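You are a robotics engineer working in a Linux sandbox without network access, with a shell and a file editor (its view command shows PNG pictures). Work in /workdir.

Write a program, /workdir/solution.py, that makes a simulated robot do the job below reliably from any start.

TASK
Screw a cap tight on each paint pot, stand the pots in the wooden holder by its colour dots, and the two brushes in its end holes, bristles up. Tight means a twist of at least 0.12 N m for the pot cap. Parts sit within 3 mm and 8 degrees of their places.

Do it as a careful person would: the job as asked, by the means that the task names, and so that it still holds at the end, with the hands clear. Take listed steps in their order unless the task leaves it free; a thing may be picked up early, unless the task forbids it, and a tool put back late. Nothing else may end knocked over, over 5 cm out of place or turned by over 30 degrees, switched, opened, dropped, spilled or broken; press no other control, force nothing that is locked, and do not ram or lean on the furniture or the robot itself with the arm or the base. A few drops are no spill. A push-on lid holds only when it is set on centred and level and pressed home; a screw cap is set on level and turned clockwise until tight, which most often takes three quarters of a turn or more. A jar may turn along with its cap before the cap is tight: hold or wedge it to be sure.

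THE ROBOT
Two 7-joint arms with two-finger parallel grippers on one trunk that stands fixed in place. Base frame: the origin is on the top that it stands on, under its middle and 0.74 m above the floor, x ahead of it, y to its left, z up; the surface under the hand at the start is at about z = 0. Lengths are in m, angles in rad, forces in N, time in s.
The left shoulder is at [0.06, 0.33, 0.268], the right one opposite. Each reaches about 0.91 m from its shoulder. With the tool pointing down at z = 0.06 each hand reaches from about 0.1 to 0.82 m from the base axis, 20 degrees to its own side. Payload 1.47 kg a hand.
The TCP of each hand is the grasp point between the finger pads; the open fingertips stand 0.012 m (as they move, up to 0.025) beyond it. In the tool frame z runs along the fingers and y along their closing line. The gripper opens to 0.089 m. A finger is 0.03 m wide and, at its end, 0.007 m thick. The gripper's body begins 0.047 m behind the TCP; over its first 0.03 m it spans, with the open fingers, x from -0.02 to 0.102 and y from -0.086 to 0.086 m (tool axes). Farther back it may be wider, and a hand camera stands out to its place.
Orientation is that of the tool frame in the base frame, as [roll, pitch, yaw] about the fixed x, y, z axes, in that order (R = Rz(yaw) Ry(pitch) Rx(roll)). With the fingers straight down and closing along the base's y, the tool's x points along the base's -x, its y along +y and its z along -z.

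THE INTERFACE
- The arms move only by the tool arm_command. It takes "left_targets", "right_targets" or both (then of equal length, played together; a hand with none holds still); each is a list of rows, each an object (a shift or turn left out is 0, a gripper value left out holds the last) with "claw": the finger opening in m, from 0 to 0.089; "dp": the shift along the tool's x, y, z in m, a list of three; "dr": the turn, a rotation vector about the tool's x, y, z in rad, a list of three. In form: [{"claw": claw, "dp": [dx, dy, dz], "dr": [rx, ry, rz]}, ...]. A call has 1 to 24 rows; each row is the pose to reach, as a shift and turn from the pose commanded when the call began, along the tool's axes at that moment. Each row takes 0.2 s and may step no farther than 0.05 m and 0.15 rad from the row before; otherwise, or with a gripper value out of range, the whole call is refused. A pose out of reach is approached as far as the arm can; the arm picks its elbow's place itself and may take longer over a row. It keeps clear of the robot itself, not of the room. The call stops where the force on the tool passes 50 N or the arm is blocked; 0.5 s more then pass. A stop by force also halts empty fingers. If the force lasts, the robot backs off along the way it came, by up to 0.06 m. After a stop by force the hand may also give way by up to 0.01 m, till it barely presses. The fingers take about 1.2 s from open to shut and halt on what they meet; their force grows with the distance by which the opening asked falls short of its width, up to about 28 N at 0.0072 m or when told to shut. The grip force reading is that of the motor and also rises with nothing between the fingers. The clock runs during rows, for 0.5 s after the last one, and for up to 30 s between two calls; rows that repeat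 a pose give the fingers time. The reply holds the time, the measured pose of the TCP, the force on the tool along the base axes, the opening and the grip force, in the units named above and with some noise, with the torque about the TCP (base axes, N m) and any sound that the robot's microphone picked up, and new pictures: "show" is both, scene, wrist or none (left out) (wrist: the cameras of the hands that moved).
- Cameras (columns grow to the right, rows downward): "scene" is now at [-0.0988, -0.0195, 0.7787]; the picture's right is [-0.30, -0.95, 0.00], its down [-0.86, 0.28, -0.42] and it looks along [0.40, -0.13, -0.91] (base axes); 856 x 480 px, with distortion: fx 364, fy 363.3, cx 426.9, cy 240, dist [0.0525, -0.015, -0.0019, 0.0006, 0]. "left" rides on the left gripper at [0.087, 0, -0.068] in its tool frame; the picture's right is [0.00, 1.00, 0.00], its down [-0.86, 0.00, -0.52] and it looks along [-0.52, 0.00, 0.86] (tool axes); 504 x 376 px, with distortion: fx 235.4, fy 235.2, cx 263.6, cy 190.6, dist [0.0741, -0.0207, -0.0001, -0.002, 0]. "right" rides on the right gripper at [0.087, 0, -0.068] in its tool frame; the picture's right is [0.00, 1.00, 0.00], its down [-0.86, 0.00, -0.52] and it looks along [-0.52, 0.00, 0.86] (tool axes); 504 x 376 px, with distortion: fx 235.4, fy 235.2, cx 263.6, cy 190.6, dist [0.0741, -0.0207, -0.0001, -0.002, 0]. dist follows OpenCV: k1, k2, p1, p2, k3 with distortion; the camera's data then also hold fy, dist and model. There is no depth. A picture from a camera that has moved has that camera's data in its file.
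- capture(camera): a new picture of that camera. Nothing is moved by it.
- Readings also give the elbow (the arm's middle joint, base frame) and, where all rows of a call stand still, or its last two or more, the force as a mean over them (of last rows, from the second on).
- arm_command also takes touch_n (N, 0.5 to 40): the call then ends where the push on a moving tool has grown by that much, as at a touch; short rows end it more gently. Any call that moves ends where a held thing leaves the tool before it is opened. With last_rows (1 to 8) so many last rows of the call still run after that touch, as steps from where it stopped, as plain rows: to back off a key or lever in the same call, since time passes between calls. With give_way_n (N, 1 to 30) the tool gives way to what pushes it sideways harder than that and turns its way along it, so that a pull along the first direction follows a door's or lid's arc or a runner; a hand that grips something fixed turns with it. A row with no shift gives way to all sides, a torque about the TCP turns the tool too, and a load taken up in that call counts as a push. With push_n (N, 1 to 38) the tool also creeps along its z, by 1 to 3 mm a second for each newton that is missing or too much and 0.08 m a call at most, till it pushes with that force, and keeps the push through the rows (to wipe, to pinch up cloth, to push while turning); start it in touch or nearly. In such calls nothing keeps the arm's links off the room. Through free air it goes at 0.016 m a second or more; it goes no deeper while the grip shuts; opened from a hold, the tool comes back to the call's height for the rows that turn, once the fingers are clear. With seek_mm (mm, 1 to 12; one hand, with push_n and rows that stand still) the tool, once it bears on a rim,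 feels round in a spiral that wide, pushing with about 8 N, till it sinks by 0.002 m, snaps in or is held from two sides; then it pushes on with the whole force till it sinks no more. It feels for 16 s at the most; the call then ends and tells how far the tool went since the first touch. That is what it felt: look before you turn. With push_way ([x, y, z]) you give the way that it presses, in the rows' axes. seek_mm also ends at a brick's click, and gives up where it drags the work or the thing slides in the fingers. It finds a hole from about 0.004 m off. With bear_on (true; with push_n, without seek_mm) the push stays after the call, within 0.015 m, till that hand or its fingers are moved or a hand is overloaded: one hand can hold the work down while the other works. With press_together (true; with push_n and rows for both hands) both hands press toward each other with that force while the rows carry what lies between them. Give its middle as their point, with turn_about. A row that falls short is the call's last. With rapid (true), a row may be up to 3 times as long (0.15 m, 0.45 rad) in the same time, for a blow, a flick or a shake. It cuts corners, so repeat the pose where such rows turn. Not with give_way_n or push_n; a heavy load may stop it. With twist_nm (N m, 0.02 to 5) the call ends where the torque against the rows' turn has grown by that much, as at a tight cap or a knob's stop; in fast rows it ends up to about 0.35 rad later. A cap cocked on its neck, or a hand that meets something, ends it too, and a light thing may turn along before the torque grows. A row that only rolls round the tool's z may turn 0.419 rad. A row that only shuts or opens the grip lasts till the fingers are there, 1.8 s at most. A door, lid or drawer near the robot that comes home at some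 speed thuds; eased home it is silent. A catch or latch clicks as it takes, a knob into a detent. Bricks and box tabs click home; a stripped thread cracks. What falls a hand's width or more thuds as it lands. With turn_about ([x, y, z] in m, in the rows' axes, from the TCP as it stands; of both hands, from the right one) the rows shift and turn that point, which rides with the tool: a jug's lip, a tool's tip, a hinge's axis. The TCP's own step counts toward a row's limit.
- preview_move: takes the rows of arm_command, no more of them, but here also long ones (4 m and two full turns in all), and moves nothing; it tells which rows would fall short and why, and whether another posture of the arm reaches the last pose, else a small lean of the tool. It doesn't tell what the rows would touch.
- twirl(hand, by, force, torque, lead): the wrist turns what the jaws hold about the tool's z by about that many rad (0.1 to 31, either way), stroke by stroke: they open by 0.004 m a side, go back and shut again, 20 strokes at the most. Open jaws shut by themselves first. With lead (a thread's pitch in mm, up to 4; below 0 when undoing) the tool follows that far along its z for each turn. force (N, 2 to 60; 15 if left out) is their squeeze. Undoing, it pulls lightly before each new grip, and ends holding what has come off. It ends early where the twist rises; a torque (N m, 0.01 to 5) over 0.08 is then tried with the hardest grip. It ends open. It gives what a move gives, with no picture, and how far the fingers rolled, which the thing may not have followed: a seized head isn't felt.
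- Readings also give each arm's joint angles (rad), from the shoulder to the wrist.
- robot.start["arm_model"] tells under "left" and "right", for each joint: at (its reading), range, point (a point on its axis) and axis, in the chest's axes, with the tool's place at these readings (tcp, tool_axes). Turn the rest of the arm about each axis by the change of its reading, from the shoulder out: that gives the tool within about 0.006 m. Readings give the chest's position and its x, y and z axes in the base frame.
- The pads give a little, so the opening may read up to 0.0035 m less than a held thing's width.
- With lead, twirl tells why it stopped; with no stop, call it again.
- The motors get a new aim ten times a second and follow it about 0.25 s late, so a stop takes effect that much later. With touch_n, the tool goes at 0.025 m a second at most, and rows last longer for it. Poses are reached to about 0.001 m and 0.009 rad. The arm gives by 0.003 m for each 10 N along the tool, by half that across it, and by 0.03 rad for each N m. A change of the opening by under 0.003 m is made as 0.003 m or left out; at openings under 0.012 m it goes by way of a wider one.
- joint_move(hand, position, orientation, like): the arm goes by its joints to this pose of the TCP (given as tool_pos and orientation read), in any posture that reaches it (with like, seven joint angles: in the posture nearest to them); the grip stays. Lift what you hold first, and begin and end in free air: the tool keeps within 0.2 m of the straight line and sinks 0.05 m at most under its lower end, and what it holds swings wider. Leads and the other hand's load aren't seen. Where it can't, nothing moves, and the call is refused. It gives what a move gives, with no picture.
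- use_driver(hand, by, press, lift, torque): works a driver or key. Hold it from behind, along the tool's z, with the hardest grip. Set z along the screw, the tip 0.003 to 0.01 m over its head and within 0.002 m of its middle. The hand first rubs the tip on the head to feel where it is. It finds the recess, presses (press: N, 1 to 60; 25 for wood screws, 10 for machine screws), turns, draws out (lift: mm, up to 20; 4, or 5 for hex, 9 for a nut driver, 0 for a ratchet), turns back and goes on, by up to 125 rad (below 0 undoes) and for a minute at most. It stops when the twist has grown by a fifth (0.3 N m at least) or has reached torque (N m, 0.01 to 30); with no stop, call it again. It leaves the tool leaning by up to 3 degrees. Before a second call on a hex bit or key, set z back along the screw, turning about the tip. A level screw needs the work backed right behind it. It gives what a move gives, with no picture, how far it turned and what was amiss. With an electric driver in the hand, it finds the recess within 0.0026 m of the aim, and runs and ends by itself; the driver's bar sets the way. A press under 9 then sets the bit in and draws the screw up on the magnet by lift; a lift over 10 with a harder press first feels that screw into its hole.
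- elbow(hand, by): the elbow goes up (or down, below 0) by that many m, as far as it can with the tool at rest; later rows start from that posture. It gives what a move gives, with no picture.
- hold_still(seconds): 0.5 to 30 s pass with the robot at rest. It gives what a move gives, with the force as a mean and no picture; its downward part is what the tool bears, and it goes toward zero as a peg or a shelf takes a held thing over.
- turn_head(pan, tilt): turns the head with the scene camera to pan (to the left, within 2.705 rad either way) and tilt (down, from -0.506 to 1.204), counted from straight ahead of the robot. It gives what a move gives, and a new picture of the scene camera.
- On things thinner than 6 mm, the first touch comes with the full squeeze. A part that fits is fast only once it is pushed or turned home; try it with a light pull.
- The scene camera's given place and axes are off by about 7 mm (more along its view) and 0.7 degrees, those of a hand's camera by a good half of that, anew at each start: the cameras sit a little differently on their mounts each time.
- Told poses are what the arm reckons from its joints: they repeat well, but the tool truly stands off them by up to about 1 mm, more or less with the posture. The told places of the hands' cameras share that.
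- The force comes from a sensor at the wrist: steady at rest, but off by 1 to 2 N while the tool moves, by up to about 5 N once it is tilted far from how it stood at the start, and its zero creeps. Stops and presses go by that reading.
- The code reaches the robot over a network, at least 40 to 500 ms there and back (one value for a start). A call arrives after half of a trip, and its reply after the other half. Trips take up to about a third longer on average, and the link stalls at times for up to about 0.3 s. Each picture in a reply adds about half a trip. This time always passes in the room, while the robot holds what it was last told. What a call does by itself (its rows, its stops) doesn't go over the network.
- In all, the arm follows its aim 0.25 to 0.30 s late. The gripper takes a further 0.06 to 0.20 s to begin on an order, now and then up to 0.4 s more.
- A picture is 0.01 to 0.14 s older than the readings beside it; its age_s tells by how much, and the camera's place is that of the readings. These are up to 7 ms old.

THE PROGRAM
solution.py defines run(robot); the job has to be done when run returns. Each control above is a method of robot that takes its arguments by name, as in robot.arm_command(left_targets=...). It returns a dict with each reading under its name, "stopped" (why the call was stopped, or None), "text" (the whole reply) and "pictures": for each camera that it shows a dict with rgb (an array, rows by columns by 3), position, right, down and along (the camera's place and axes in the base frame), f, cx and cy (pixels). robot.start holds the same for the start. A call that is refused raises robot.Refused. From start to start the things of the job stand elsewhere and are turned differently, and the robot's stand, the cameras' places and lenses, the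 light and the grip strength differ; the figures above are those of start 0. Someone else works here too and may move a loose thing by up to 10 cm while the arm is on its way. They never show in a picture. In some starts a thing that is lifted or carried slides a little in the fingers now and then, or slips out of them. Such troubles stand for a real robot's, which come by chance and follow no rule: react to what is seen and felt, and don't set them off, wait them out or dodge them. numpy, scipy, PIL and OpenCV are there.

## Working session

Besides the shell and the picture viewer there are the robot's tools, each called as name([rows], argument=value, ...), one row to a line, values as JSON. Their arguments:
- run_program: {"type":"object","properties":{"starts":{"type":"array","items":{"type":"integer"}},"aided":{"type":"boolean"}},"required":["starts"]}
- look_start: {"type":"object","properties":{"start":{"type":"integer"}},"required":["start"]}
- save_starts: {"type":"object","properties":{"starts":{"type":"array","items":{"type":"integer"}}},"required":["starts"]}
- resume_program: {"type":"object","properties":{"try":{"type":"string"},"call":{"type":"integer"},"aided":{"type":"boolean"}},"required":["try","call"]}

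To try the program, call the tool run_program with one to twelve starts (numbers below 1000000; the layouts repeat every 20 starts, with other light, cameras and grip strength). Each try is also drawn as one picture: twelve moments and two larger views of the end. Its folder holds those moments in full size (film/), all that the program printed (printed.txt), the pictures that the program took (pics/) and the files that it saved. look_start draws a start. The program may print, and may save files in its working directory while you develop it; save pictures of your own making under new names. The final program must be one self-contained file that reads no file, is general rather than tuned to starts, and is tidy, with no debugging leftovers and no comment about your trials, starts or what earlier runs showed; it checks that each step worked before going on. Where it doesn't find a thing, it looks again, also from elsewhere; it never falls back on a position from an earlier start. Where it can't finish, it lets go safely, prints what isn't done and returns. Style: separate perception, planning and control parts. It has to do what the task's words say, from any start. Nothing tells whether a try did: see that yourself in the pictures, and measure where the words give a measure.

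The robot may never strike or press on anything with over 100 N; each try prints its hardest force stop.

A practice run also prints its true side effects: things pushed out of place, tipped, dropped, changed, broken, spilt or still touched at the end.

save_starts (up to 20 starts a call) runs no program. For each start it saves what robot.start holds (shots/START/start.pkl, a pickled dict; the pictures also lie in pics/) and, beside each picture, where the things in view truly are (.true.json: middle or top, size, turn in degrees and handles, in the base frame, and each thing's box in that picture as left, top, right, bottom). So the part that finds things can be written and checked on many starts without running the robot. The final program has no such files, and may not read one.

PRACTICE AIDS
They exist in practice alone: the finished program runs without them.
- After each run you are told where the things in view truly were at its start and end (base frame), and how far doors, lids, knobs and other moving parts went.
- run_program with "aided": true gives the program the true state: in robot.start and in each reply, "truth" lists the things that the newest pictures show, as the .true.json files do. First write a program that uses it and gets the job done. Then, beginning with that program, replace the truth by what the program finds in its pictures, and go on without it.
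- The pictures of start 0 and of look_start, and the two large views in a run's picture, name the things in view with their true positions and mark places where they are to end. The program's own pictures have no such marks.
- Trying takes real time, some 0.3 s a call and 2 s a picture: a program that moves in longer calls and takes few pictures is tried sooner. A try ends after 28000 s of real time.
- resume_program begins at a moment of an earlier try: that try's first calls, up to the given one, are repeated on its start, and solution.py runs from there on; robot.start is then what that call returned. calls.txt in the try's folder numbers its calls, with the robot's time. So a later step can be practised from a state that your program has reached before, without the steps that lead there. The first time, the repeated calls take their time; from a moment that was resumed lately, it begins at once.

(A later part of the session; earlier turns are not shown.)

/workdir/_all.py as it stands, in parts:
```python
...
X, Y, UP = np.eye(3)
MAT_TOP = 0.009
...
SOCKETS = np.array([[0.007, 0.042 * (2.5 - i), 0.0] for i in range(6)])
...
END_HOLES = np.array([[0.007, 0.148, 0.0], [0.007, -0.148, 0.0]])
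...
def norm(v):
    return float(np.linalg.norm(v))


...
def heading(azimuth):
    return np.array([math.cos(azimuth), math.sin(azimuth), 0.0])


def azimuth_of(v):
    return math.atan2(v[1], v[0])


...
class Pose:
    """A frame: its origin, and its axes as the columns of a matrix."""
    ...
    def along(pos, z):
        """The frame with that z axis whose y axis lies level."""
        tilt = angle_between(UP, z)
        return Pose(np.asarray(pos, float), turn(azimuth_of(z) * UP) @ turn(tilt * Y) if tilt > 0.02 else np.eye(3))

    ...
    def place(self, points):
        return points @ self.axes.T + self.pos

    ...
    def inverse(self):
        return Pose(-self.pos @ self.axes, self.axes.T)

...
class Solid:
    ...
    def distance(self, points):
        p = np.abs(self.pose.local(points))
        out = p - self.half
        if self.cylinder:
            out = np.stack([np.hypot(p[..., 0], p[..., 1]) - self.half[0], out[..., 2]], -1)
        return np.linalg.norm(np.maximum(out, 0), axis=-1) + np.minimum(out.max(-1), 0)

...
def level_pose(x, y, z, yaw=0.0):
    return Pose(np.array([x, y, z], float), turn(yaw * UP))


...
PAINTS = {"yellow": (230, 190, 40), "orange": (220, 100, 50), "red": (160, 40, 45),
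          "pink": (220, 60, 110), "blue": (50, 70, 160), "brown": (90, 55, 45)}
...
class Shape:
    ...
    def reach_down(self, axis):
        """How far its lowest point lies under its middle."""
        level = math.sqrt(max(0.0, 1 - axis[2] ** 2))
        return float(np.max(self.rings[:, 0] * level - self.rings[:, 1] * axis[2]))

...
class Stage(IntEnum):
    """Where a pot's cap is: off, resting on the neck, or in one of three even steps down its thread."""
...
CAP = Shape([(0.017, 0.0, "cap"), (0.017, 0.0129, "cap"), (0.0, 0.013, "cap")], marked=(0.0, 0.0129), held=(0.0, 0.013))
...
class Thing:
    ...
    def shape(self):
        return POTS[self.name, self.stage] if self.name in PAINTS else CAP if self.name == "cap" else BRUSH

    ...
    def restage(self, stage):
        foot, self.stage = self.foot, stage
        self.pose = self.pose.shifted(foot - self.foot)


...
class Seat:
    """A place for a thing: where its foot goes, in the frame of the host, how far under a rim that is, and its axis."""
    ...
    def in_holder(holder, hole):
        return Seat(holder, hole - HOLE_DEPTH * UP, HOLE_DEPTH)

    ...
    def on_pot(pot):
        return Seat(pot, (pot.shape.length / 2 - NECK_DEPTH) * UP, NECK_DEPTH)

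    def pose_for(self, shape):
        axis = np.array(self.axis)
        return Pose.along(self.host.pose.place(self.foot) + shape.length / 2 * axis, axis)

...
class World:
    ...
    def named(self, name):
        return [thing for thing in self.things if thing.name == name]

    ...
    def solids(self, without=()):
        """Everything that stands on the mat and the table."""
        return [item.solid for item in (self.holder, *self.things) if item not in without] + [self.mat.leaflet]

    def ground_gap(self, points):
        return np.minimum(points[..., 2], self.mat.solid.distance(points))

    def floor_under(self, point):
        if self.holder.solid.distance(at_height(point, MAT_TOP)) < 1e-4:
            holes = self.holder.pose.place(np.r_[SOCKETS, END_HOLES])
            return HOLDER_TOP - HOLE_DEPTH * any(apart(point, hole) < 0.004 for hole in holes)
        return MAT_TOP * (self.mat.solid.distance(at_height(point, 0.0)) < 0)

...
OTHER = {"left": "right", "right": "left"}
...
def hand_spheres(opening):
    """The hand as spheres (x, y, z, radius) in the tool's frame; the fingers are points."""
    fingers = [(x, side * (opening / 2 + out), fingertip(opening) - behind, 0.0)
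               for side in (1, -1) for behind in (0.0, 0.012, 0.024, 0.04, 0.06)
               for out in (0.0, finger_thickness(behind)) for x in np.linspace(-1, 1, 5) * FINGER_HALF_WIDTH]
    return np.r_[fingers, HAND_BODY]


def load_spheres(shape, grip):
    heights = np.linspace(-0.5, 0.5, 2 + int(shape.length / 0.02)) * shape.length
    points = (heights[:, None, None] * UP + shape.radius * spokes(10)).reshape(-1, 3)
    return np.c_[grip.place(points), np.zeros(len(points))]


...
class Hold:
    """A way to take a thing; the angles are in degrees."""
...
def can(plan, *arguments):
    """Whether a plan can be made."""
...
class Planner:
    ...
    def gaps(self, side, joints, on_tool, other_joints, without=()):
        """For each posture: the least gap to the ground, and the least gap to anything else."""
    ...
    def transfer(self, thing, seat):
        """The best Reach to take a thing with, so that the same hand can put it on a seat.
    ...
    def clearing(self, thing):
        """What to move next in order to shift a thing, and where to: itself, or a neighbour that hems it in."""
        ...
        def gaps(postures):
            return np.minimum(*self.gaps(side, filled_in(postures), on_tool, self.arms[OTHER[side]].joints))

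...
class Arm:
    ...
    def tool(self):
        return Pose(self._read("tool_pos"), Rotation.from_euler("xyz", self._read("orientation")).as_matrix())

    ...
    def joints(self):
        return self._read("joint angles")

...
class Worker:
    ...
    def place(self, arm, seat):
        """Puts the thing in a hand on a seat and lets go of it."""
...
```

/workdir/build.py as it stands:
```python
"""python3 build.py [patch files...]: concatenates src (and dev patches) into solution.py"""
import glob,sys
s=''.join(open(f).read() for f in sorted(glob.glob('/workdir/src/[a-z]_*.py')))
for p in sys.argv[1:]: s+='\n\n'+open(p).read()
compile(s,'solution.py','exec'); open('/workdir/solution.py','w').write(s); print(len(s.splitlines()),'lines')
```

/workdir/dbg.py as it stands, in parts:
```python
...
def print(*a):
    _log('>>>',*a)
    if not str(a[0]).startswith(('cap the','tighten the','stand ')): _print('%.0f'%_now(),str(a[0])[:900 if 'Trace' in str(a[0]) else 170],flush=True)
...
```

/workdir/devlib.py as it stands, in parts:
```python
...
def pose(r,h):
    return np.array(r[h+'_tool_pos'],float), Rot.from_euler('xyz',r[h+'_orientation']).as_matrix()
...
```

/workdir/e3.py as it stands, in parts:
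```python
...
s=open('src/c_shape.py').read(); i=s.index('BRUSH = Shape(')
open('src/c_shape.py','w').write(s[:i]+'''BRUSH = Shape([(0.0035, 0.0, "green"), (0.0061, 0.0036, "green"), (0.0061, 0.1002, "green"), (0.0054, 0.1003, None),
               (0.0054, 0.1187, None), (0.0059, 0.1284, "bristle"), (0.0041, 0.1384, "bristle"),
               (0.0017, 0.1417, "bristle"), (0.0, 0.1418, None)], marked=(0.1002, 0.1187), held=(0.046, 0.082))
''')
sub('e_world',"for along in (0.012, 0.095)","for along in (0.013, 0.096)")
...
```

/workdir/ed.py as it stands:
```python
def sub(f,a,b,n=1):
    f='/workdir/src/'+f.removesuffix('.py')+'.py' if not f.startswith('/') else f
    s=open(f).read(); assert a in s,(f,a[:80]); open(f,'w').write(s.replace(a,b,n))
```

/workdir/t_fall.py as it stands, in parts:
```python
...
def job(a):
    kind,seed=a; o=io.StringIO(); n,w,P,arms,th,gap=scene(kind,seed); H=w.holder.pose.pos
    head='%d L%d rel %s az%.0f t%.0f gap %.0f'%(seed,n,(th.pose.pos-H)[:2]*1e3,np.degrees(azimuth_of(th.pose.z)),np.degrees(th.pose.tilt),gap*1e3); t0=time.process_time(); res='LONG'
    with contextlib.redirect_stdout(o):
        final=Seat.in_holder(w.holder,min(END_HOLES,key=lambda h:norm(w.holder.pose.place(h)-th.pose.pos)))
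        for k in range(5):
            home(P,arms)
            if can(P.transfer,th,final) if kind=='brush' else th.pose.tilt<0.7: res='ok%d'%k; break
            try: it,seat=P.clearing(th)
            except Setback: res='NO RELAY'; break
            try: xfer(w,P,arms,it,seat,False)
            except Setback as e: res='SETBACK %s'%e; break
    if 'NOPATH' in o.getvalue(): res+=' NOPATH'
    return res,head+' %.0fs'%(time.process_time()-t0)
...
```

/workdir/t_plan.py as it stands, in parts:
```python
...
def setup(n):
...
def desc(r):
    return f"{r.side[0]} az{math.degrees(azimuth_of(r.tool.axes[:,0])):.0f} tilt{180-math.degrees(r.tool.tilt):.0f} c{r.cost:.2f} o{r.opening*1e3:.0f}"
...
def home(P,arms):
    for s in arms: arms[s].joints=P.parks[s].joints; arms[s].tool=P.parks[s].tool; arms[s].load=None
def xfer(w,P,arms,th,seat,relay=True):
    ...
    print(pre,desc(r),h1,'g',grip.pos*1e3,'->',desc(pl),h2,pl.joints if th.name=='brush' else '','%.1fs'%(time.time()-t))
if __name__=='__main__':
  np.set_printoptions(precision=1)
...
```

```bash
cd /workdir && grep -h "clasp:" runs/03[2-7]_*/log.txt | awk '{for(i=1;i<=NF;i++) if($i=="clasp:") print $(i+2)}' | sort | uniq -c | awk '{printf "%s:%s ",$2,$1}'; echo; cat p_drop.py; sed -n 1,402p src/e_world.py
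```

```text
0.0115:33 0.0116:35 0.0117:10 0.0118:2 0.0120:1 0.0121:2 0.0311:7 0.0312:13 0.0313:8 0.0314:9 0.0315:29 0.0316:78 0.0317:66 0.0318:2 0.0319:1 0.0320:6 0.0321:1 0.0334:1 0.0335:20 0.0336:42 0.0337:27 0.0338:67 0.0339:119 0.0340:383 0.0341:183 0.0343:151 0.0344:182 0.0345:52 0.0346:25 0.0351:1 0.0461:1 
_fol=Arm.follow
_D={'rng':None,'left':{'cap':2,'brush':2,'pot':2}}
def _follow(self,poses,**o):
    if _D['rng'] is None: _D['rng']=np.random.default_rng(int(self.rig.robot.start['pictures']['scene']['rgb'].sum())%100000)
    rng=_D['rng']
    if self.load and not o and len(poses)>1 and not self.rig.arms[OTHER[self.side]].shut:
        kind='pot' if self.load.thing.name in PAINTS else self.load.thing.name
        if _D['left'][kind] and rng.random()<{'cap':0.07,'pot':0.045,'brush':0.25}[kind]:
            _D['left'][kind]-=1; k=int(rng.integers(1,len(poses))); _fol(self,poses[:k])
            print('DROP %s at %s'%(self.load.thing,(self.tool@self.load.grip).pos*1e3))
            self.command([{'claw':self.opening+0.008}]); self.command([{'claw':0.0}])
            raise Setback('dropped')
    return _fol(self,poses,**o)
Arm.follow=_follow
Job.PATIENCE=14


SPOT_HEIGHT = 0.013         # colours are looked for this far over the mat and over the holder's top


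@dataclass(eq=False)
class Thing:
    """A cap, a brush, or a pot, which goes by the name of its paint."""
    name: str
    pose: Pose = None
    stage: Stage = None

    def __str__(self):
        return f"{self.name} pot" if self.name in PAINTS else self.name

    @property
    def shape(self):
        return POTS[self.name, self.stage] if self.name in PAINTS else CAP if self.name == "cap" else BRUSH

    @property
    def foot(self):
        return self.pose.pos - self.shape.length / 2 * self.pose.z

    @property
    def solid(self):
        return Solid(self.pose, (self.shape.radius, self.shape.radius, self.shape.length / 2), cylinder=True)

    @property
    def cap(self):
        """The cap of a capped pot."""
        return Thing("cap", self.pose.shifted((self.shape.length - CAP.length) / 2 * self.pose.z))

    def restage(self, stage):
        foot, self.stage = self.foot, stage
        self.pose = self.pose.shifted(foot - self.foot)


@dataclass
class Seat:
    """A place for a thing: where its foot goes, in the frame of the host, how far under a rim that is, and its axis."""
    host: object
    foot: np.ndarray
    depth: float = 0.0
    axis: tuple = (0.0, 0.0, 1.0)

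    @staticmethod
    def in_holder(holder, hole):
        return Seat(holder, hole - HOLE_DEPTH * UP, HOLE_DEPTH)

    @staticmethod
    def on_pot(pot):
        return Seat(pot, (pot.shape.length / 2 - NECK_DEPTH) * UP, NECK_DEPTH)

    def pose_for(self, shape):
        axis = np.array(self.axis)
        return Pose.along(self.host.pose.place(self.foot) + shape.length / 2 * axis, axis)

    def holds(self, thing):
        """A pot that is sunk in a socket has no play, so an offset to the side is mostly an error of measurement."""
        sideways = 1.0 if thing.shape is BRUSH else 0.6
        offset = (thing.pose.pos - self.pose_for(thing.shape).pos) * [sideways, sideways, 1.0]
        return norm(offset) < 0.003 and thing.pose.tilt < math.radians(7)


def tint_of(rgb):
    """Red and blue against green, on a scale that hardly changes with the light."""
    return np.log((rgb[..., [0, 2]] + 8) / (rgb[..., [1]] + 8))


def paint_misfits(views, pot):
    """For each paint, how far the tint of a pot's body is from it; sheen and shade may make the body paler."""
    points, normals = pot.shape.skin[pot.name]
    points, normals = pot.pose.place(points), unit(normals @ pot.pose.axes.T)
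    tints = []
    for view in views:
        shown = view.shows(points) & (np.sum(normals * unit(view.pos - points), 1) > 0.4)
        if pot.stage:
            shown &= ~pot.cap.solid.hides(view.pos, points)
        tints += list(tint_of(view.sample(view.project(points))[shown]))
    tint, paler = np.median(tints or [(0.0, 0.0)], 0), np.linspace(0.6, 1.0, 9)[:, None]
    return {paint: np.hypot(*(paler * tint_of(np.array(rgb)) - tint).T).min() for paint, rgb in PAINTS.items()}


def right_way_round(views, pose):
    """A cap's pose with the axis towards its closed end. At the open end the inside is darker than the rim."""
    hollow = 0.0
    for view in views:
        facing = unit(view.pos - pose.pos) @ pose.z
        end = np.sign(facing) * CAP.length / 2 * UP
        rim, inside = (pose.place(end + radius * spokes(24)) for radius in (0.0152, 0.0115))
        shown = view.shows(rim)
        if abs(facing) > 0.4 and shown.mean() > 0.5:
            bright, dark = (view.sample(view.project(points))[shown, 0] + 1 for points in (rim, inside))
            hollow += np.sign(facing) * np.clip(np.median(bright / dark) - 1.1, -0.2, 0.2)
    return Pose.along(pose.pos, -pose.z if hollow > 0 else pose.z)


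def colour_spots(view, colour, grid):
    """The points of a level grid round which the picture shows the most of a colour, best first."""
    image = cv2.GaussianBlur(view.like(colour, grid) * view.shows(grid).astype(np.float32), (0, 0), 1.5)
    peaks = (image == cv2.dilate(image, np.ones((9, 9)))) & (image > 0.4)
    return grid[peaks][np.argsort(-image[peaks])][:12]


@cache
def rough_poses(length, tilt):
    """Centres and axes of a body at one tilt, set round the origin and headed every way."""
    if math.sin(tilt) < 0.1:
        steps = np.arange(-0.015, 0.016, 0.003)
        return stacked([Pose.along(x * X + y * Y, math.cos(tilt) * UP) for x, y in itertools.product(steps, steps)])
    return stacked([Pose.along(along * way + across * np.cross(UP, way), math.sin(tilt) * way + math.cos(tilt) * UP)
                    for way in spokes(48 if length > 0.1 else 16) for across in (-0.004, 0.0, 0.004)
                    for along in np.arange(-0.4 * length, 0.4 * length, 0.006)])


def likely_pose(views, view, kind, spot):
    """The pose near a spot in one picture that the colours agree with best; None if there is none.

    A pot with its cap screwed down gets carried, so it may also have fallen aslant or on its head.
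    """
    shape, guesses = kind.shape, []
    fallen = [(45, -0.05), (135, -0.05), (180, -0.05)] if kind.stage == Stage.SCREWED else []
    for tilt, bonus in [(0, 0.05), (90, 0.0), *fallen]:
        offsets, axes = rough_poses(shape.length, math.radians(tilt))
        lowest = shape.reach_down(axes[0, :, 2])
        centres = offsets + view.slide(spot, spot[2] - SPOT_HEIGHT + lowest + 0.004)
        match = shape.match(view, centres, axes)[0]
        if match.max() > 0.45:
            best = match.argmax()
            heights = lowest + np.arange(0.0, 0.06, 0.003)
            poses = [Pose(centre, axes[best]) for centre in view.slide(centres[best], heights)]
            guesses += zip(shape.agreement(views, poses) + bonus - 0.5 * heights, poses)
    return max(guesses, key=lambda guess: guess[0])[1] if guesses else None


class World:
    """What is known about the kit."""

    def __init__(self):
        self.mat = self.holder = None
        self.things = []
        self.rests = []          # the blocks on which the brushes lay

    def named(self, name):
        return [thing for thing in self.things if thing.name == name]

    def handy_caps(self):
        """The loose caps that lie with their open end down, and not on a pot."""
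        return [cap for cap in self.named("cap") if cap.pose.tilt < 1.0 and cap.pose.pos[2] < HOLDER_TOP + CAP.length]

    def missing(self):
        capped = sum(bool(thing.stage) for thing in self.things)
        return len(self.things) + capped < 2 * len(PAINTS) + len(END_HOLES)

    def solids(self, without=()):
        """Everything that stands on the mat and the table."""
        return [item.solid for item in (self.holder, *self.things) if item not in without] + [self.mat.leaflet]

    def ground_gap(self, points):
        return np.minimum(points[..., 2], self.mat.solid.distance(points))

    def floor_under(self, point):
        if self.holder.solid.distance(at_height(point, MAT_TOP)) < 1e-4:
            holes = self.holder.pose.place(np.r_[SOCKETS, END_HOLES])
            return HOLDER_TOP - HOLE_DEPTH * any(apart(point, hole) < 0.004 for hole in holes)
        return MAT_TOP * (self.mat.solid.distance(at_height(point, 0.0)) < 0)

    def seated(self):
        """The things that stand in the holder."""
        seats = [Seat.in_holder(self.holder, hole) for hole in np.r_[SOCKETS, END_HOLES]]
        return [thing for thing in self.things if any(seat.holds(thing) for seat in seats)]

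    def in_the_way(self, thing, seat):
        """The other things that take up the room which a thing needs on a seat."""
        there = Thing(thing.name, seat.pose_for(thing.shape), thing.stage)
        return [other for other in self.things if other not in (thing, seat.host) and any(
            a.solid.distance(b.pose.place(b.shape.hull)).min() < 0.001 for a, b in ((there, other), (other, there)))]

    def shift_holder(self, pose):
        """Takes a new pose for the holder; what stands in it goes along."""
        for thing in self.seated():
            thing.pose = pose @ self.holder.pose.inverse() @ thing.pose
        self.holder.pose = pose

    def take_stock(self, views):
        """Finds all pots, brushes and loose caps anew.

        A pot in the holder hides its paint, so it is known by the socket that it was stood in.
        """
        seated, self.things = [thing for thing in self.seated() if thing.stage], []
        for pot in seated:
            merit, pot.pose = self._judge([view.among(self.solids()) for view in views], pot.shape, pot.pose)
            if merit > 0.45:
                self.things.append(pot)
        grids = (self.mat.pose.place(level_grid((-0.45, MAT_SIZE[0] / 2), (-0.45, 0.45), SPOT_HEIGHT, 0.003)),
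                 self.holder.pose.place(level_grid((-0.05, 0.05), (-0.18, 0.18), SPOT_HEIGHT, 0.003)))
        for grid in grids:
            for pot in self._find_pots(views, grid):
                if pot.stage:
                    self._part_cocked_cap(views, pot)
        for hole in END_HOLES:
            self._find_brush_in(views, Seat.in_holder(self.holder, hole))
        for grid in grids:
            self._find_more(views, grid, "brush", "green", len(END_HOLES))
            self._find_more(views, grid, "cap", "cap", len(PAINTS) - sum(bool(thing.stage) for thing in self.things))
        resting = [brush for brush in self.named("brush") if abs(brush.pose.pos[2] - REST_HEIGHT) < 0.005]
        self.rests = self.rests or [
            Solid(level_pose(*at_height(brush.foot + along * brush.pose.z, 0.013), azimuth_of(brush.pose.z)),
                  (0.004, 0.014, 0.013)) for brush in resting for along in (0.013, 0.096)]

    def _find_brush_in(self, views, seat):
        """Adds the brush that stands or leans in an end hole, if there is one."""
        views, upright = [view.among(self.solids()) for view in views], seat.pose_for(BRUSH)
        leaning = [upright.turned(0.14 * axis, self.holder.pose.place(seat.foot)) for axis in spokes(12)]
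        pose, fit = BRUSH.fit(views, BRUSH.best_of(views, [upright, *leaning]), 0.001, 0.03)
        if math.sqrt(fit.support * BRUSH.agreement(views, [pose])[0]) > 0.42:
            self.things.append(Thing("brush", pose))

    def _find_pots(self, views, grid):
        """Adds and returns the pots that are not yet known. The paints are dealt out among them all at once."""
        paints, found = [paint for paint in PAINTS if not self.named(paint)], []
        for paint in paints:
            kinds = [Thing(paint, stage=stage) for stage in (Stage.OPEN, Stage.CAPPED, Stage.SCREWED)]
            found += self._search(views, grid, kinds, paint, SOCKETS)
        found, pots = self._distinct(found), []
        screened = [[view.among(self.solids() + [other.solid for _, other in found if other is not pot])
                     for view in views] for _, pot in found]
        costs = np.zeros((len(found), len(paints)))
        for row, ((merit, pot), seen_by) in enumerate(zip(found, screened)):
            misfits = self._misfits(seen_by, pot)
            costs[row] = [min(misfits[paint], 0.4) - merit * (misfits[paint] < 0.4) for paint in paints]
        for row, column in zip(*linear_sum_assignment(costs)):
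            if costs[row, column] < 0:
                pots.append(Thing(paints[column], found[row][1].pose, found[row][1].stage))
        self.things += pots
        return pots

    def _misfits(self, views, pot):
        """How badly each paint suits a pot. A capped pot in a socket hides its paint and goes by the dot beside it."""
        if not pot.stage or self.floor_under(pot.foot) != HOLDER_TOP - HOLE_DEPTH:
            return paint_misfits(views, pot)
        sockets = zip(self.holder.paints, self.holder.pose.place(SOCKETS))
        return {paint: 0.15 if apart(pot.foot, socket) < 0.01 else 0.35 for paint, socket in sockets}

    def _part_cocked_cap(self, views, pot):
        """A cap that sits askew on its pot counts as a loose one."""
        views, cap = [view.among(self.solids(without=[pot])) for view in views], pot.cap.pose
        _, square = CAP.fit(views, cap, (0.001, 0.001, 0.003), 0.0)
        trials = [CAP.fit(views, cap.turned(0.25 * axis), 0.002, 0.2) for axis in spokes(4)]
        pose, askew = max(trials, key=lambda trial: trial[1].support)
        if angle_between(pose.z, cap.z) > 0.15 and askew.support > max(square.support + 0.1, 0.6):
            pot.restage(Stage.OPEN)
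            self.things.append(Thing("cap", Pose.along(pose.pos, pose.z)))

    def _find_more(self, views, grid, name, colour, count):
        """Adds caps or brushes until there are `count` of them."""
        wanted = count - len(self.named(name))
        if wanted > 0:
            found = self._distinct(self._search(views, grid, [Thing(name)], colour))
            self.things += [thing for _, thing in found[:wanted]]

    def _search(self, views, grid, kinds, colour, holes=()):
        """What may be of one of these kinds, where its colour shows on a grid or in a hole, as (merit, thing)."""
        views, found = [view.among(self.solids()) for view in views], []

        def consider(guesses):
            trials = [(*self._judge(views, kind.shape, pose), kind) for kind, pose in guesses if pose]
            if trials:
                merit, pose, kind = max(trials, key=lambda trial: trial[0])
                found.append((merit, Thing(kind.name, pose, kind.stage)))

        for view in views:
            for spot in colour_spots(view, colour, grid):
                sight = view.slide(spot, np.arange(0, 0.16, 0.004))
                if not any(merit > 0.6 and thing.solid.distance(sight).min() < 0.004 for merit, thing in found):
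                    consider((kind, likely_pose(views, view, kind, spot)) for kind in kinds)
        for hole in holes:
            consider((kind, Seat.in_holder(self.holder, hole).pose_for(kind.shape)) for kind in kinds)
        return found

    def _distinct(self, found):
        """The finds that are good and do not lie within a better one or a known thing, best first."""
        kept = []
        for merit, thing in sorted(found, key=lambda item: -item[0]):
            others = self.things + [other for _, other in kept]
            if merit > 0.45 and all(other.solid.distance(thing.pose.pos) > 0.004 for other in others):
                kept.append((merit, thing))
        return kept

    def _judge(self, views, shape, guess):
        """Fits a shape near a guess; returns how well it explains the pictures, and its pose."""
        showing = [view for view in views if shape.match(view, *stacked([guess]))[0][0] > 0.35]
        if not showing or shape.agreement(views, [guess])[0] < 0.45:
            return 0.0, guess
        if shape is BRUSH:
            guess = shape.lengthwise(showing, shape.polished(showing, guess, 0.003, 0.06))
        rough = shape.polished(showing, guess, 0.002, 0.004 / shape.length)
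        pose, support = self._settle(showing, shape, rough, guess.tilt)
        return math.sqrt(support * shape.agreement(views, [pose])[0]), pose

    def _settle(self, views, shape, rough, tilt):
        """The pose near a rough one at which a shape's outline fits, and its support; level poses are favoured."""
        floor, level = self.floor_under(rough.pos), []
        doubt = 2.5 if len(views) > 2 else 1.0        # several pictures can tell one height from another
        if shape is CAP or math.sin(tilt) < 0.3:
            standing = Pose.along(views[0].slide(rough.pos, floor + shape.length / 2), UP if tilt < 2.0 else -UP)
            level.append(shape.fit(views, standing, (0.003, 0.003, 0.0), 0.0))
        for height in (REST_HEIGHT, *(shape.radius + np.array([0.0, MAT_TOP, HOLDER_TOP]))) if shape is BRUSH else ():
            if abs(rough.z[2]) < 0.1 * doubt and abs(rough.pos[2] - height) < 0.0045 * doubt:
                lying = Pose.along(views[0].slide(rough.pos, height), at_height(rough.z, 0.0))
                level.append(shape.fit(views, lying, (0.003, 0.003, 0.0), (0.0, 0.0, 0.1)))
        free = [shape.fit(views, rough, 0.003, 0.15, reaches=(4, 2.5, 1.5))]
        if shape is CAP and max(fit.support for _, fit in level + free) < 0.85:
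            free += [shape.fit(views, level_pose(*rough.pos).turned(0.45 * axis), 0.003, 0.2) for axis in spokes(5)]
        trials = []
        for odds, fits in ((1.0, level), (0.9, free)):
            for pose, fit in fits:
                rests = self._at_rest(shape, pose, views[0].screens)
                trials.append((odds * fit.support * (1.0 if rests else 0.7), pose))
        support, pose = max(trials, key=lambda trial: trial[0])
        return right_way_round(views, pose) if shape is CAP else pose, support

    def _at_rest(self, shape, pose, others):
        """Whether a thing could stay so: it is borne on all sides of its middle and sunk into nothing."""
        if pose.tilt < 1e-3 and self.floor_under(pose.pos) == HOLDER_TOP - HOLE_DEPTH:
            return True
        hull = pose.place(shape.hull)
        if shape is BRUSH:        # it may lie on its blocks, which are not known exactly
            return bool(self.ground_gap(hull).min() > -0.003)
        gap = np.min([self.ground_gap(hull)] + [solid.distance(hull) for solid in others], 0)
        borne = (hull[gap < 0.002] - pose.pos) @ spokes(12).T
        return bool(gap.min() > -0.003 and np.all(np.max(borne, 0, initial=-1.0) > -0.004))

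    def track_holder(self, view, spot, screens):
        """Measures the holder anew in a close picture, most exactly round one spot of it."""
        view = view.among([*self.solids(without=[self.holder]), *screens])
        seen = Holder(self.holder.pose, self.holder.paints)
        if seen.refit([view], 0.003) < 0.5:
            raise Setback("the holder is not where it was")
        if apart(seen.pose.place(spot), self.holder.pose.place(spot)) < 0.0025:
            seen.pose = self.holder.pose
        seen.centre_on(view, spot)
        self.shift_holder(seen.pose)

    def track(self, view, item, screens=()):
        """Measures a thing anew in a close picture, near where it was."""
        view = view.among([*self.solids(without=[item]), *screens])
        steps = np.arange(-0.012, 0.013, 0.002)
        shifts = np.array([(x, y, 0.0) for x, y in itertools.product(steps, steps)])
        match = item.shape.match(view, *stacked([item.pose.shifted(shift) for shift in shifts]))[0]
        likeliest = shifts[np.argmax(match - 8 * np.linalg.norm(shifts, axis=1))]
        stages = [stage for stage in Stage if stage >= item.stage] if item.stage else [item.stage]
        trials = []
        for stage, shift in itertools.product(stages, [0 * X] + [likeliest] * (norm(likeliest) > 0.0025)):
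            seen = Thing(item.name, item.pose.shifted(shift), item.stage)
            seen.restage(stage)
            seen.pose, support = self._settle([view], seen.shape, seen.pose, seen.pose.tilt)
            trials.append((close_merit(view, seen.shape, seen.pose, support), seen))
        if math.sin(item.pose.tilt) > 0.1:        # one picture tells little about a tilt
            pose, fit = item.shape.fit([view], item.pose, (0.003, 0.003, 0.0), (0.0, 0.0, 0.1 * (item.shape is BRUSH)))
            trials.append((1.15 * close_merit(view, item.shape, pose, fit.support), Thing(item.name, pose, item.stage)))
        merit, seen = max(trials, key=lambda trial: trial[0])
        stayed = norm(seen.pose.pos - item.pose.pos) < 0.0025
        if merit < (0.4 if stayed else 0.55):        # a dark pot may show only half of its outline against the mat
            raise Setback(f"the {item} is not where it was")
        item.pose, item.stage = seen.pose, seen.stage


def close_merit(view, shape, pose, support):
    """How well a pose explains a close picture. Glare can wash the colours out, so the outline counts most."""
    return support * (0.8 + 0.2 * shape.agreement([view], [pose])[0])


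def grip_in_view(view, shape, grip, measured):
    """The pose in the tool's frame of the thing between the fingers.

    Edges behind the thing can lead a fit astray, so a grip that has been `measured` is kept while it explains the
    picture about as well. One picture tells little about depth, so unless the thing has plainly slid, the first one
    trusts the height at which it was taken, and later ones trust its distance from the camera.
    A cap's outline is much the same at any tilt, so it keeps the tilt at which it was taken.
    """
    def fitted(start, across, depth, tilt):
        trusted = unit((view.tool.local(view.pos) - start.pos if measured else UP @ view.tool.axes) * [1, 0, 1])
        axes = view.tool.axes @ np.c_[np.cross(Y, trusted), Y, trusted]
        aside = min(across, 0.0004)
        shifts, tilts = (across, aside, depth), (12 * aside, tilt, 12 * aside)
        pose, fit = shape.fit([view], view.tool @ start, shifts, tilts, axes)
        found = view.tool.inverse() @ pose
        return close_merit(view, shape, pose, fit.support) - 0.4 * angle_between(found.z, grip.z), found

    may_tilt = shape is not CAP
    kept, _ = fitted(grip, 0.0, 0.0, 0.0)
    merit, near = fitted(grip, 0.003, 0.0, 0.03 * may_tilt)
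    trials = [(0.45, grip), (kept + 0.14 * measured, grip), (merit + 0.06, near)]
    if max(kept, merit) < 0.7 or norm(near.pos - grip.pos) > 0.0015:
        pivot, slides = grip.pos + shape.held.mean() * grip.z, np.arange(-0.012, 0.013, 0.002)
        for angle in np.arange(-0.48, 0.49, 0.06) if may_tilt else (0.0,):
            grips = [grip.turned(angle * Y, pivot).shifted([x, 0.0, z]) for x, z in itertools.product(slides, slides)]
            match = shape.match(view, *stacked([view.tool @ other for other in grips]))[0]
            start = grips[np.argmax(match - 10 * np.hypot(*np.meshgrid(slides, slides)).ravel())]
            trials.append(fitted(start, 0.003, 0.003, 0.05 * may_tilt))
    return max(trials, key=lambda trial: trial[0])[1]
```

```bash
cd /workdir && cat > t_fall2.py <<'EOF'
"""t_fall2.py kind count [seeds]: things that came to rest against something"""
from t_plan import *
from multiprocessing import Pool
import io,contextlib
def scene(kind,seed):
    rng=np.random.default_rng(seed); n=int(rng.integers(20)); w,P,arms=setup(n)
    k=int(rng.integers(6)) if kind!='brush' else 6; late=kind=='brush' or (kind=='pot' and rng.random()<0.6)
    for i,paint in enumerate(PAINTS):
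        if late or i<k+(kind=='pot'): w.named(paint)[0].restage(Stage.SCREWED); w.things.remove(w.named('cap')[0])
        if late and i<k: p=w.named(paint)[0]; p.pose=Seat.in_holder(w.holder,SOCKETS[i]).pose_for(p.shape)
    th=w.named(list(PAINTS)[k])[0] if kind=='pot' else w.named(kind)[int(rng.integers(len(w.named(kind))))]
    H=w.holder.pose.pos; S=w.solids([th])+w.rests
    def gap_at(pos,axis):
        th.pose=Pose.along(pos,axis); hull=th.pose.place(np.r_[th.shape.hull,load_spheres(th.shape,level_pose(0,0,0))[:,:3]*[.9,.9,1]])
        return min(s.distance(hull).min() for s in S),w.ground_gap(hull).min()
    for _ in range(999):
        mode=rng.choice(['back','front','any','top'],p=[.4,.15,.3,.15]); u=rng.random()
        axis=heading(rng.uniform(0,math.tau)) if u<0.4 else heading(int(rng.integers(4))*math.pi/2+rng.normal()*0.03)
        if rng.random()<{'cap':0.85,'pot':0.12,'brush':0}[kind]: axis=-UP if kind=='pot' or rng.random()<0.5 else UP
        if mode=='top':
            if kind=='pot' and rng.random()<0.3: axis=UP
            pos=H+[rng.uniform(-.025,.025),rng.uniform(-.15,.15),th.shape.reach_down(axis)+0.0006]
            if gap_at(pos,axis)[0]>0.0003: return n,w,P,arms,th,mode
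            continue
        if mode=='any': pos=H+[rng.uniform(-.15,.16),rng.uniform(-.26,.26),0]; way=heading(rng.uniform(0,math.tau))
        else: s=1 if mode=='back' else -1; pos=H+[s*(0.04+th.shape.length/2+th.shape.radius),rng.uniform(-.17,.17),0]; way=-s*X
        pos[2]=MAT_TOP+th.shape.reach_down(axis)
        if gap_at(pos,axis)[0]<0.002: continue
        for _ in range(100):
            pos=pos+0.001*way
            if gap_at(pos,axis)[0]<0.001:
                if w.floor_under(pos)==MAT_TOP: return n,w,P,arms,th,mode
                break
def job(a):
    kind,seed=a; o=io.StringIO(); n,w,P,arms,th,mode=scene(kind,seed); H=w.holder.pose.pos
    head='%d L%d %s rel %s az%.0f t%.0f'%(seed,n,mode,(th.pose.pos-H)[:2]*1e3,np.degrees(azimuth_of(th.pose.z)),np.degrees(th.pose.tilt)); t0=time.process_time(); res='LONG'; info=''
    with contextlib.redirect_stdout(o):
        final=Seat.in_holder(w.holder,min(END_HOLES,key=lambda h:norm(w.holder.pose.place(h)-th.pose.pos)))
        for k in range(5):
            home(P,arms)
            if kind=='brush' and can(P.transfer,th,final): res='ok%d'%k; break
            if kind=='pot' and th.pose.tilt<0.1 and (k or can(P.transfer,th,Seat.in_holder(w.holder,SOCKETS[list(PAINTS).index(th.name)]))): res='ok%d'%k; break
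            if kind=='cap' and th.pose.tilt<0.7 and (k or can(P.transfer,th,Seat.on_pot([t for t in w.things if t.stage==Stage.OPEN][0]))): res='ok%d'%k; break
            try: it,seat=P.clearing(th)
            except Setback: res='NO RELAY'; break
            r=P.transfer(it,seat); gr,gap=P.gaps(r.side,r.joints[None],hand_spheres(r.opening),P.parks[OTHER[r.side]].joints,[it]); g=r.tool.inverse()@it.pose
            info+=' [%s%s lean%.0f gap %.0f%s]'%('N ' if it is not th else '',desc(r),180-np.degrees(g.tilt),gap[0]*1e3,' TIGHT' if gap[0]<0.003 else '')
            try: xfer(w,P,arms,it,seat,False)
            except Setback as e: res='SETBACK %s'%e; break
    if 'NOPATH' in o.getvalue(): res+=' NOPATH'
    if 'TIGHT' in info: res+=' TIGHT'
    return res,head+' %.0fs'%(time.process_time()-t0)+info
if __name__=='__main__':
    np.set_printoptions(precision=0,suppress=True)
    seeds=range(int(sys.argv[2])) if len(sys.argv)==3 else map(int,sys.argv[3:])
    with Pool(2) as p: R=p.map(job,[(sys.argv[1],s) for s in seeds],1)
    print(Counter(r for r,_ in R))
    for r,h in R:
        if not r.startswith('ok') or 'NOPATH' in r or 'TIGHT' in r or len(sys.argv)>3: print(r,h)
EOF
time timeout 570 python3 t_fall2.py pot 40 | cut -c1-230
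```

```text
Counter({'ok1': 13, 'ok2 TIGHT': 7, 'ok1 TIGHT': 7, 'ok2': 7, 'ok3 TIGHT': 4, 'ok0': 2})
ok2 TIGHT 1 L9 front rel [-52. -58.] az-89 t90 12s [r az1 tilt0 c1.18 o55 lean90 gap 2 TIGHT] [l az-158 tilt50 c2.65 o52 lean40 gap 14]
ok1 TIGHT 2 L16 back rel [ 62. 119.] az-42 t90 7s [l az-33 tilt33 c3.72 o52 lean60 gap 2 TIGHT]
ok2 TIGHT 3 L16 any rel [-58. 159.] az-0 t90 15s [r az-3 tilt18 c1.86 o52 lean80 gap 1 TIGHT] [l az-158 tilt50 c2.47 o52 lean40 gap 14]
ok1 TIGHT 4 L14 front rel [-58. 165.] az1 t90 6s [l az-12 tilt42 c2.98 o52 lean50 gap 3 TIGHT]
ok1 TIGHT 5 L13 front rel [-62. -31.] az19 t90 7s [r az11 tilt33 c4.66 o52 lean60 gap 3 TIGHT]
ok2 TIGHT 14 L3 any rel [ 52. -27.] az92 t90 12s [r az94 tilt25 c3.57 o43 lean85 gap 1 TIGHT] [r az17 tilt25 c3.13 o52 lean70 gap 10]
ok1 TIGHT 18 L17 any rel [158. 193.] az88 t90 5s [l az77 tilt35 c5.54 o43 lean65 gap 2 TIGHT]
ok1 TIGHT 19 L11 front rel [-63. -22.] az-30 t90 5s [r az-19 tilt35 c5.52 o43 lean65 gap 2 TIGHT]
ok3 TIGHT 22 L15 back rel [51. -8.] az-180 t180 48s [r az0 tilt0 c1.04 o52 lean180 gap 2 TIGHT] [r az105 tilt60 c4.16 o52 lean120 gap 8] [r az112 tilt30 c2.39 o52 lean60 gap 45]
ok2 TIGHT 23 L0 back rel [  61. -101.] az-125 t90 12s [r az-127 tilt25 c2.75 o43 lean85 gap 1 TIGHT] [l az23 tilt30 c2.47 o52 lean60 gap 7]
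ok1 TIGHT 24 L7 back rel [ 58. -21.] az63 t90 8s [l az69 tilt25 c3.59 o52 lean70 gap 3 TIGHT]
ok2 TIGHT 26 L17 back rel [  52. -112.] az-91 t90 11s [r az-97 tilt29 c3.78 o43 lean75 gap 1 TIGHT] [l az-158 tilt50 c2.49 o52 lean40 gap 10]
ok3 TIGHT 29 L18 front rel [-51. -36.] az-180 t180 47s [l az0 tilt0 c1.17 o52 lean180 gap 2 TIGHT] [r az105 tilt60 c4.15 o52 lean120 gap 8] [l az80 tilt42 c3.06 o52 lean50 gap 11]
ok2 TIGHT 30 L2 back rel [52.  2.] az92 t90 13s [l az2 tilt0 c1.16 o55 lean90 gap 2 TIGHT] [l az-158 tilt50 c2.56 o52 lean40 gap 14]
ok3 TIGHT 32 L17 any rel [-51.  38.] az-180 t180 40s [l az0 tilt0 c0.95 o52 lean180 gap 2 TIGHT] [l az-105 tilt60 c4.38 o52 lean120 gap 8] [r az68 tilt30 c2.80 o52 lean60 gap 5]
ok3 TIGHT 34 L1 back rel [ 51. -38.] az-180 t180 55s [r az0 tilt0 c1.02 o52 lean180 gap 2 TIGHT] [r az120 tilt60 c4.73 o52 lean120 gap 9] [r az112 tilt30 c2.39 o52 lean60 gap 14]
ok2 TIGHT 38 L4 back rel [ 53. -34.] az-95 t90 12s [r az-97 tilt25 c3.54 o43 lean85 gap 1 TIGHT] [l az22 tilt10 c3.00 o52 lean80 gap 9]
ok1 TIGHT 39 L19 back rel [ 59. 162.] az173 t90 6s [r az-178 tilt33 c4.32 o52 lean60 gap 3 TIGHT]
real	4m36.678s
user	9m3.354s
sys	0m0.624s
```

```bash
cd /workdir && cat > tidy2.py <<'EOF'
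from ed import sub
sub('g_plan','''    on_head = (150, 165, 180, -130, -120)
    return ([Hold(lean) for lean in (0, 15, -15, 30, -30, 40, -40, 50, 60, 70, 80, *on_head)],
            [Hold(lean, step=5) for lean in (65, 70, 75, 80, 85)] + [Hold(lean) for lean in (90, 100, 110, 120, 135)],
            [Hold(90, -shape.held.mean(), roll) for roll in (90, -90)])
''','''    on_head, middle = (150, 165, 180, -130, -120), -shape.held.mean()
    by_cap = [Hold(lean) for lean in (0, 15, -15, 30, -30, 40, -40, 50, 60, 70, 80, *on_head)]
    by_body = [Hold(lean, middle - 0.004) for lean in (50, 60, 70, 80, *on_head) if shape is not CAP]
    return (by_cap + by_body,
            [Hold(lean, step=5) for lean in (65, 70, 75, 80, 85)] + [Hold(lean) for lean in (90, 100, 110, 120, 135)],
            [Hold(90, middle, roll) for roll in (90, -90)])
''')
EOF
python3 tidy2.py && python3 build.py && time timeout 570 python3 t_fall2.py pot 40 | cut -c1-230
```

```text
2262 lines
Counter({'ok1': 15, 'ok2 TIGHT': 10, 'ok2': 8, 'ok1 TIGHT': 5, 'ok0': 2})
ok2 TIGHT 1 L9 front rel [-52. -58.] az-89 t90 18s [r az1 tilt0 c1.18 o55 lean90 gap 2 TIGHT] [l az-158 tilt50 c2.65 o52 lean40 gap 14]
ok1 TIGHT 2 L16 back rel [ 62. 119.] az-42 t90 10s [l az-33 tilt33 c3.72 o52 lean60 gap 2 TIGHT]
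ok1 TIGHT 4 L14 front rel [-58. 165.] az1 t90 12s [l az-12 tilt42 c2.98 o52 lean50 gap 3 TIGHT]
ok2 TIGHT 14 L3 any rel [ 52. -27.] az92 t90 16s [r az94 tilt25 c3.57 o43 lean85 gap 1 TIGHT] [r az17 tilt25 c3.13 o52 lean70 gap 10]
ok1 TIGHT 18 L17 any rel [158. 193.] az88 t90 5s [l az77 tilt35 c5.54 o43 lean65 gap 2 TIGHT]
ok1 TIGHT 19 L11 front rel [-63. -22.] az-30 t90 9s [r az-19 tilt35 c5.52 o43 lean65 gap 2 TIGHT]
ok2 TIGHT 22 L15 back rel [51. -8.] az-180 t180 31s [l az-30 tilt60 c5.46 o43 lean120 gap 1 TIGHT] [l az68 tilt30 c2.36 o52 lean60 gap 9]
ok2 TIGHT 23 L0 back rel [  61. -101.] az-125 t90 17s [r az-127 tilt25 c2.75 o43 lean85 gap 1 TIGHT] [l az23 tilt30 c2.47 o52 lean60 gap 7]
ok1 TIGHT 24 L7 back rel [ 58. -21.] az63 t90 8s [l az69 tilt25 c3.59 o52 lean70 gap 3 TIGHT]
ok2 TIGHT 26 L17 back rel [  52. -112.] az-91 t90 15s [r az-97 tilt29 c3.78 o43 lean75 gap 1 TIGHT] [l az-158 tilt50 c2.49 o52 lean40 gap 10]
ok2 TIGHT 29 L18 front rel [-51. -36.] az-180 t180 37s [r az0 tilt30 c3.55 o52 lean150 gap 2 TIGHT] [r az118 tilt25 c3.59 o52 lean70 gap 31]
ok2 TIGHT 30 L2 back rel [52.  2.] az92 t90 18s [l az2 tilt0 c1.16 o55 lean90 gap 2 TIGHT] [l az-158 tilt50 c2.56 o52 lean40 gap 14]
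ok2 TIGHT 32 L17 any rel [-51.  38.] az-180 t180 33s [r az150 tilt60 c4.47 o43 lean120 gap 3 TIGHT] [l az-88 tilt61 c3.10 o52 lean30 gap 8]
ok2 TIGHT 34 L1 back rel [ 51. -38.] az-180 t180 34s [l az-105 tilt60 c4.37 o52 lean120 gap 3 TIGHT] [l az68 tilt40 c2.44 o52 lean50 gap 22]
ok2 TIGHT 38 L4 back rel [ 53. -34.] az-95 t90 15s [r az-97 tilt25 c3.54 o43 lean85 gap 1 TIGHT] [l az22 tilt10 c3.00 o52 lean80 gap 9]
real	5m28.240s
user	10m49.245s
sys	0m0.777s
```

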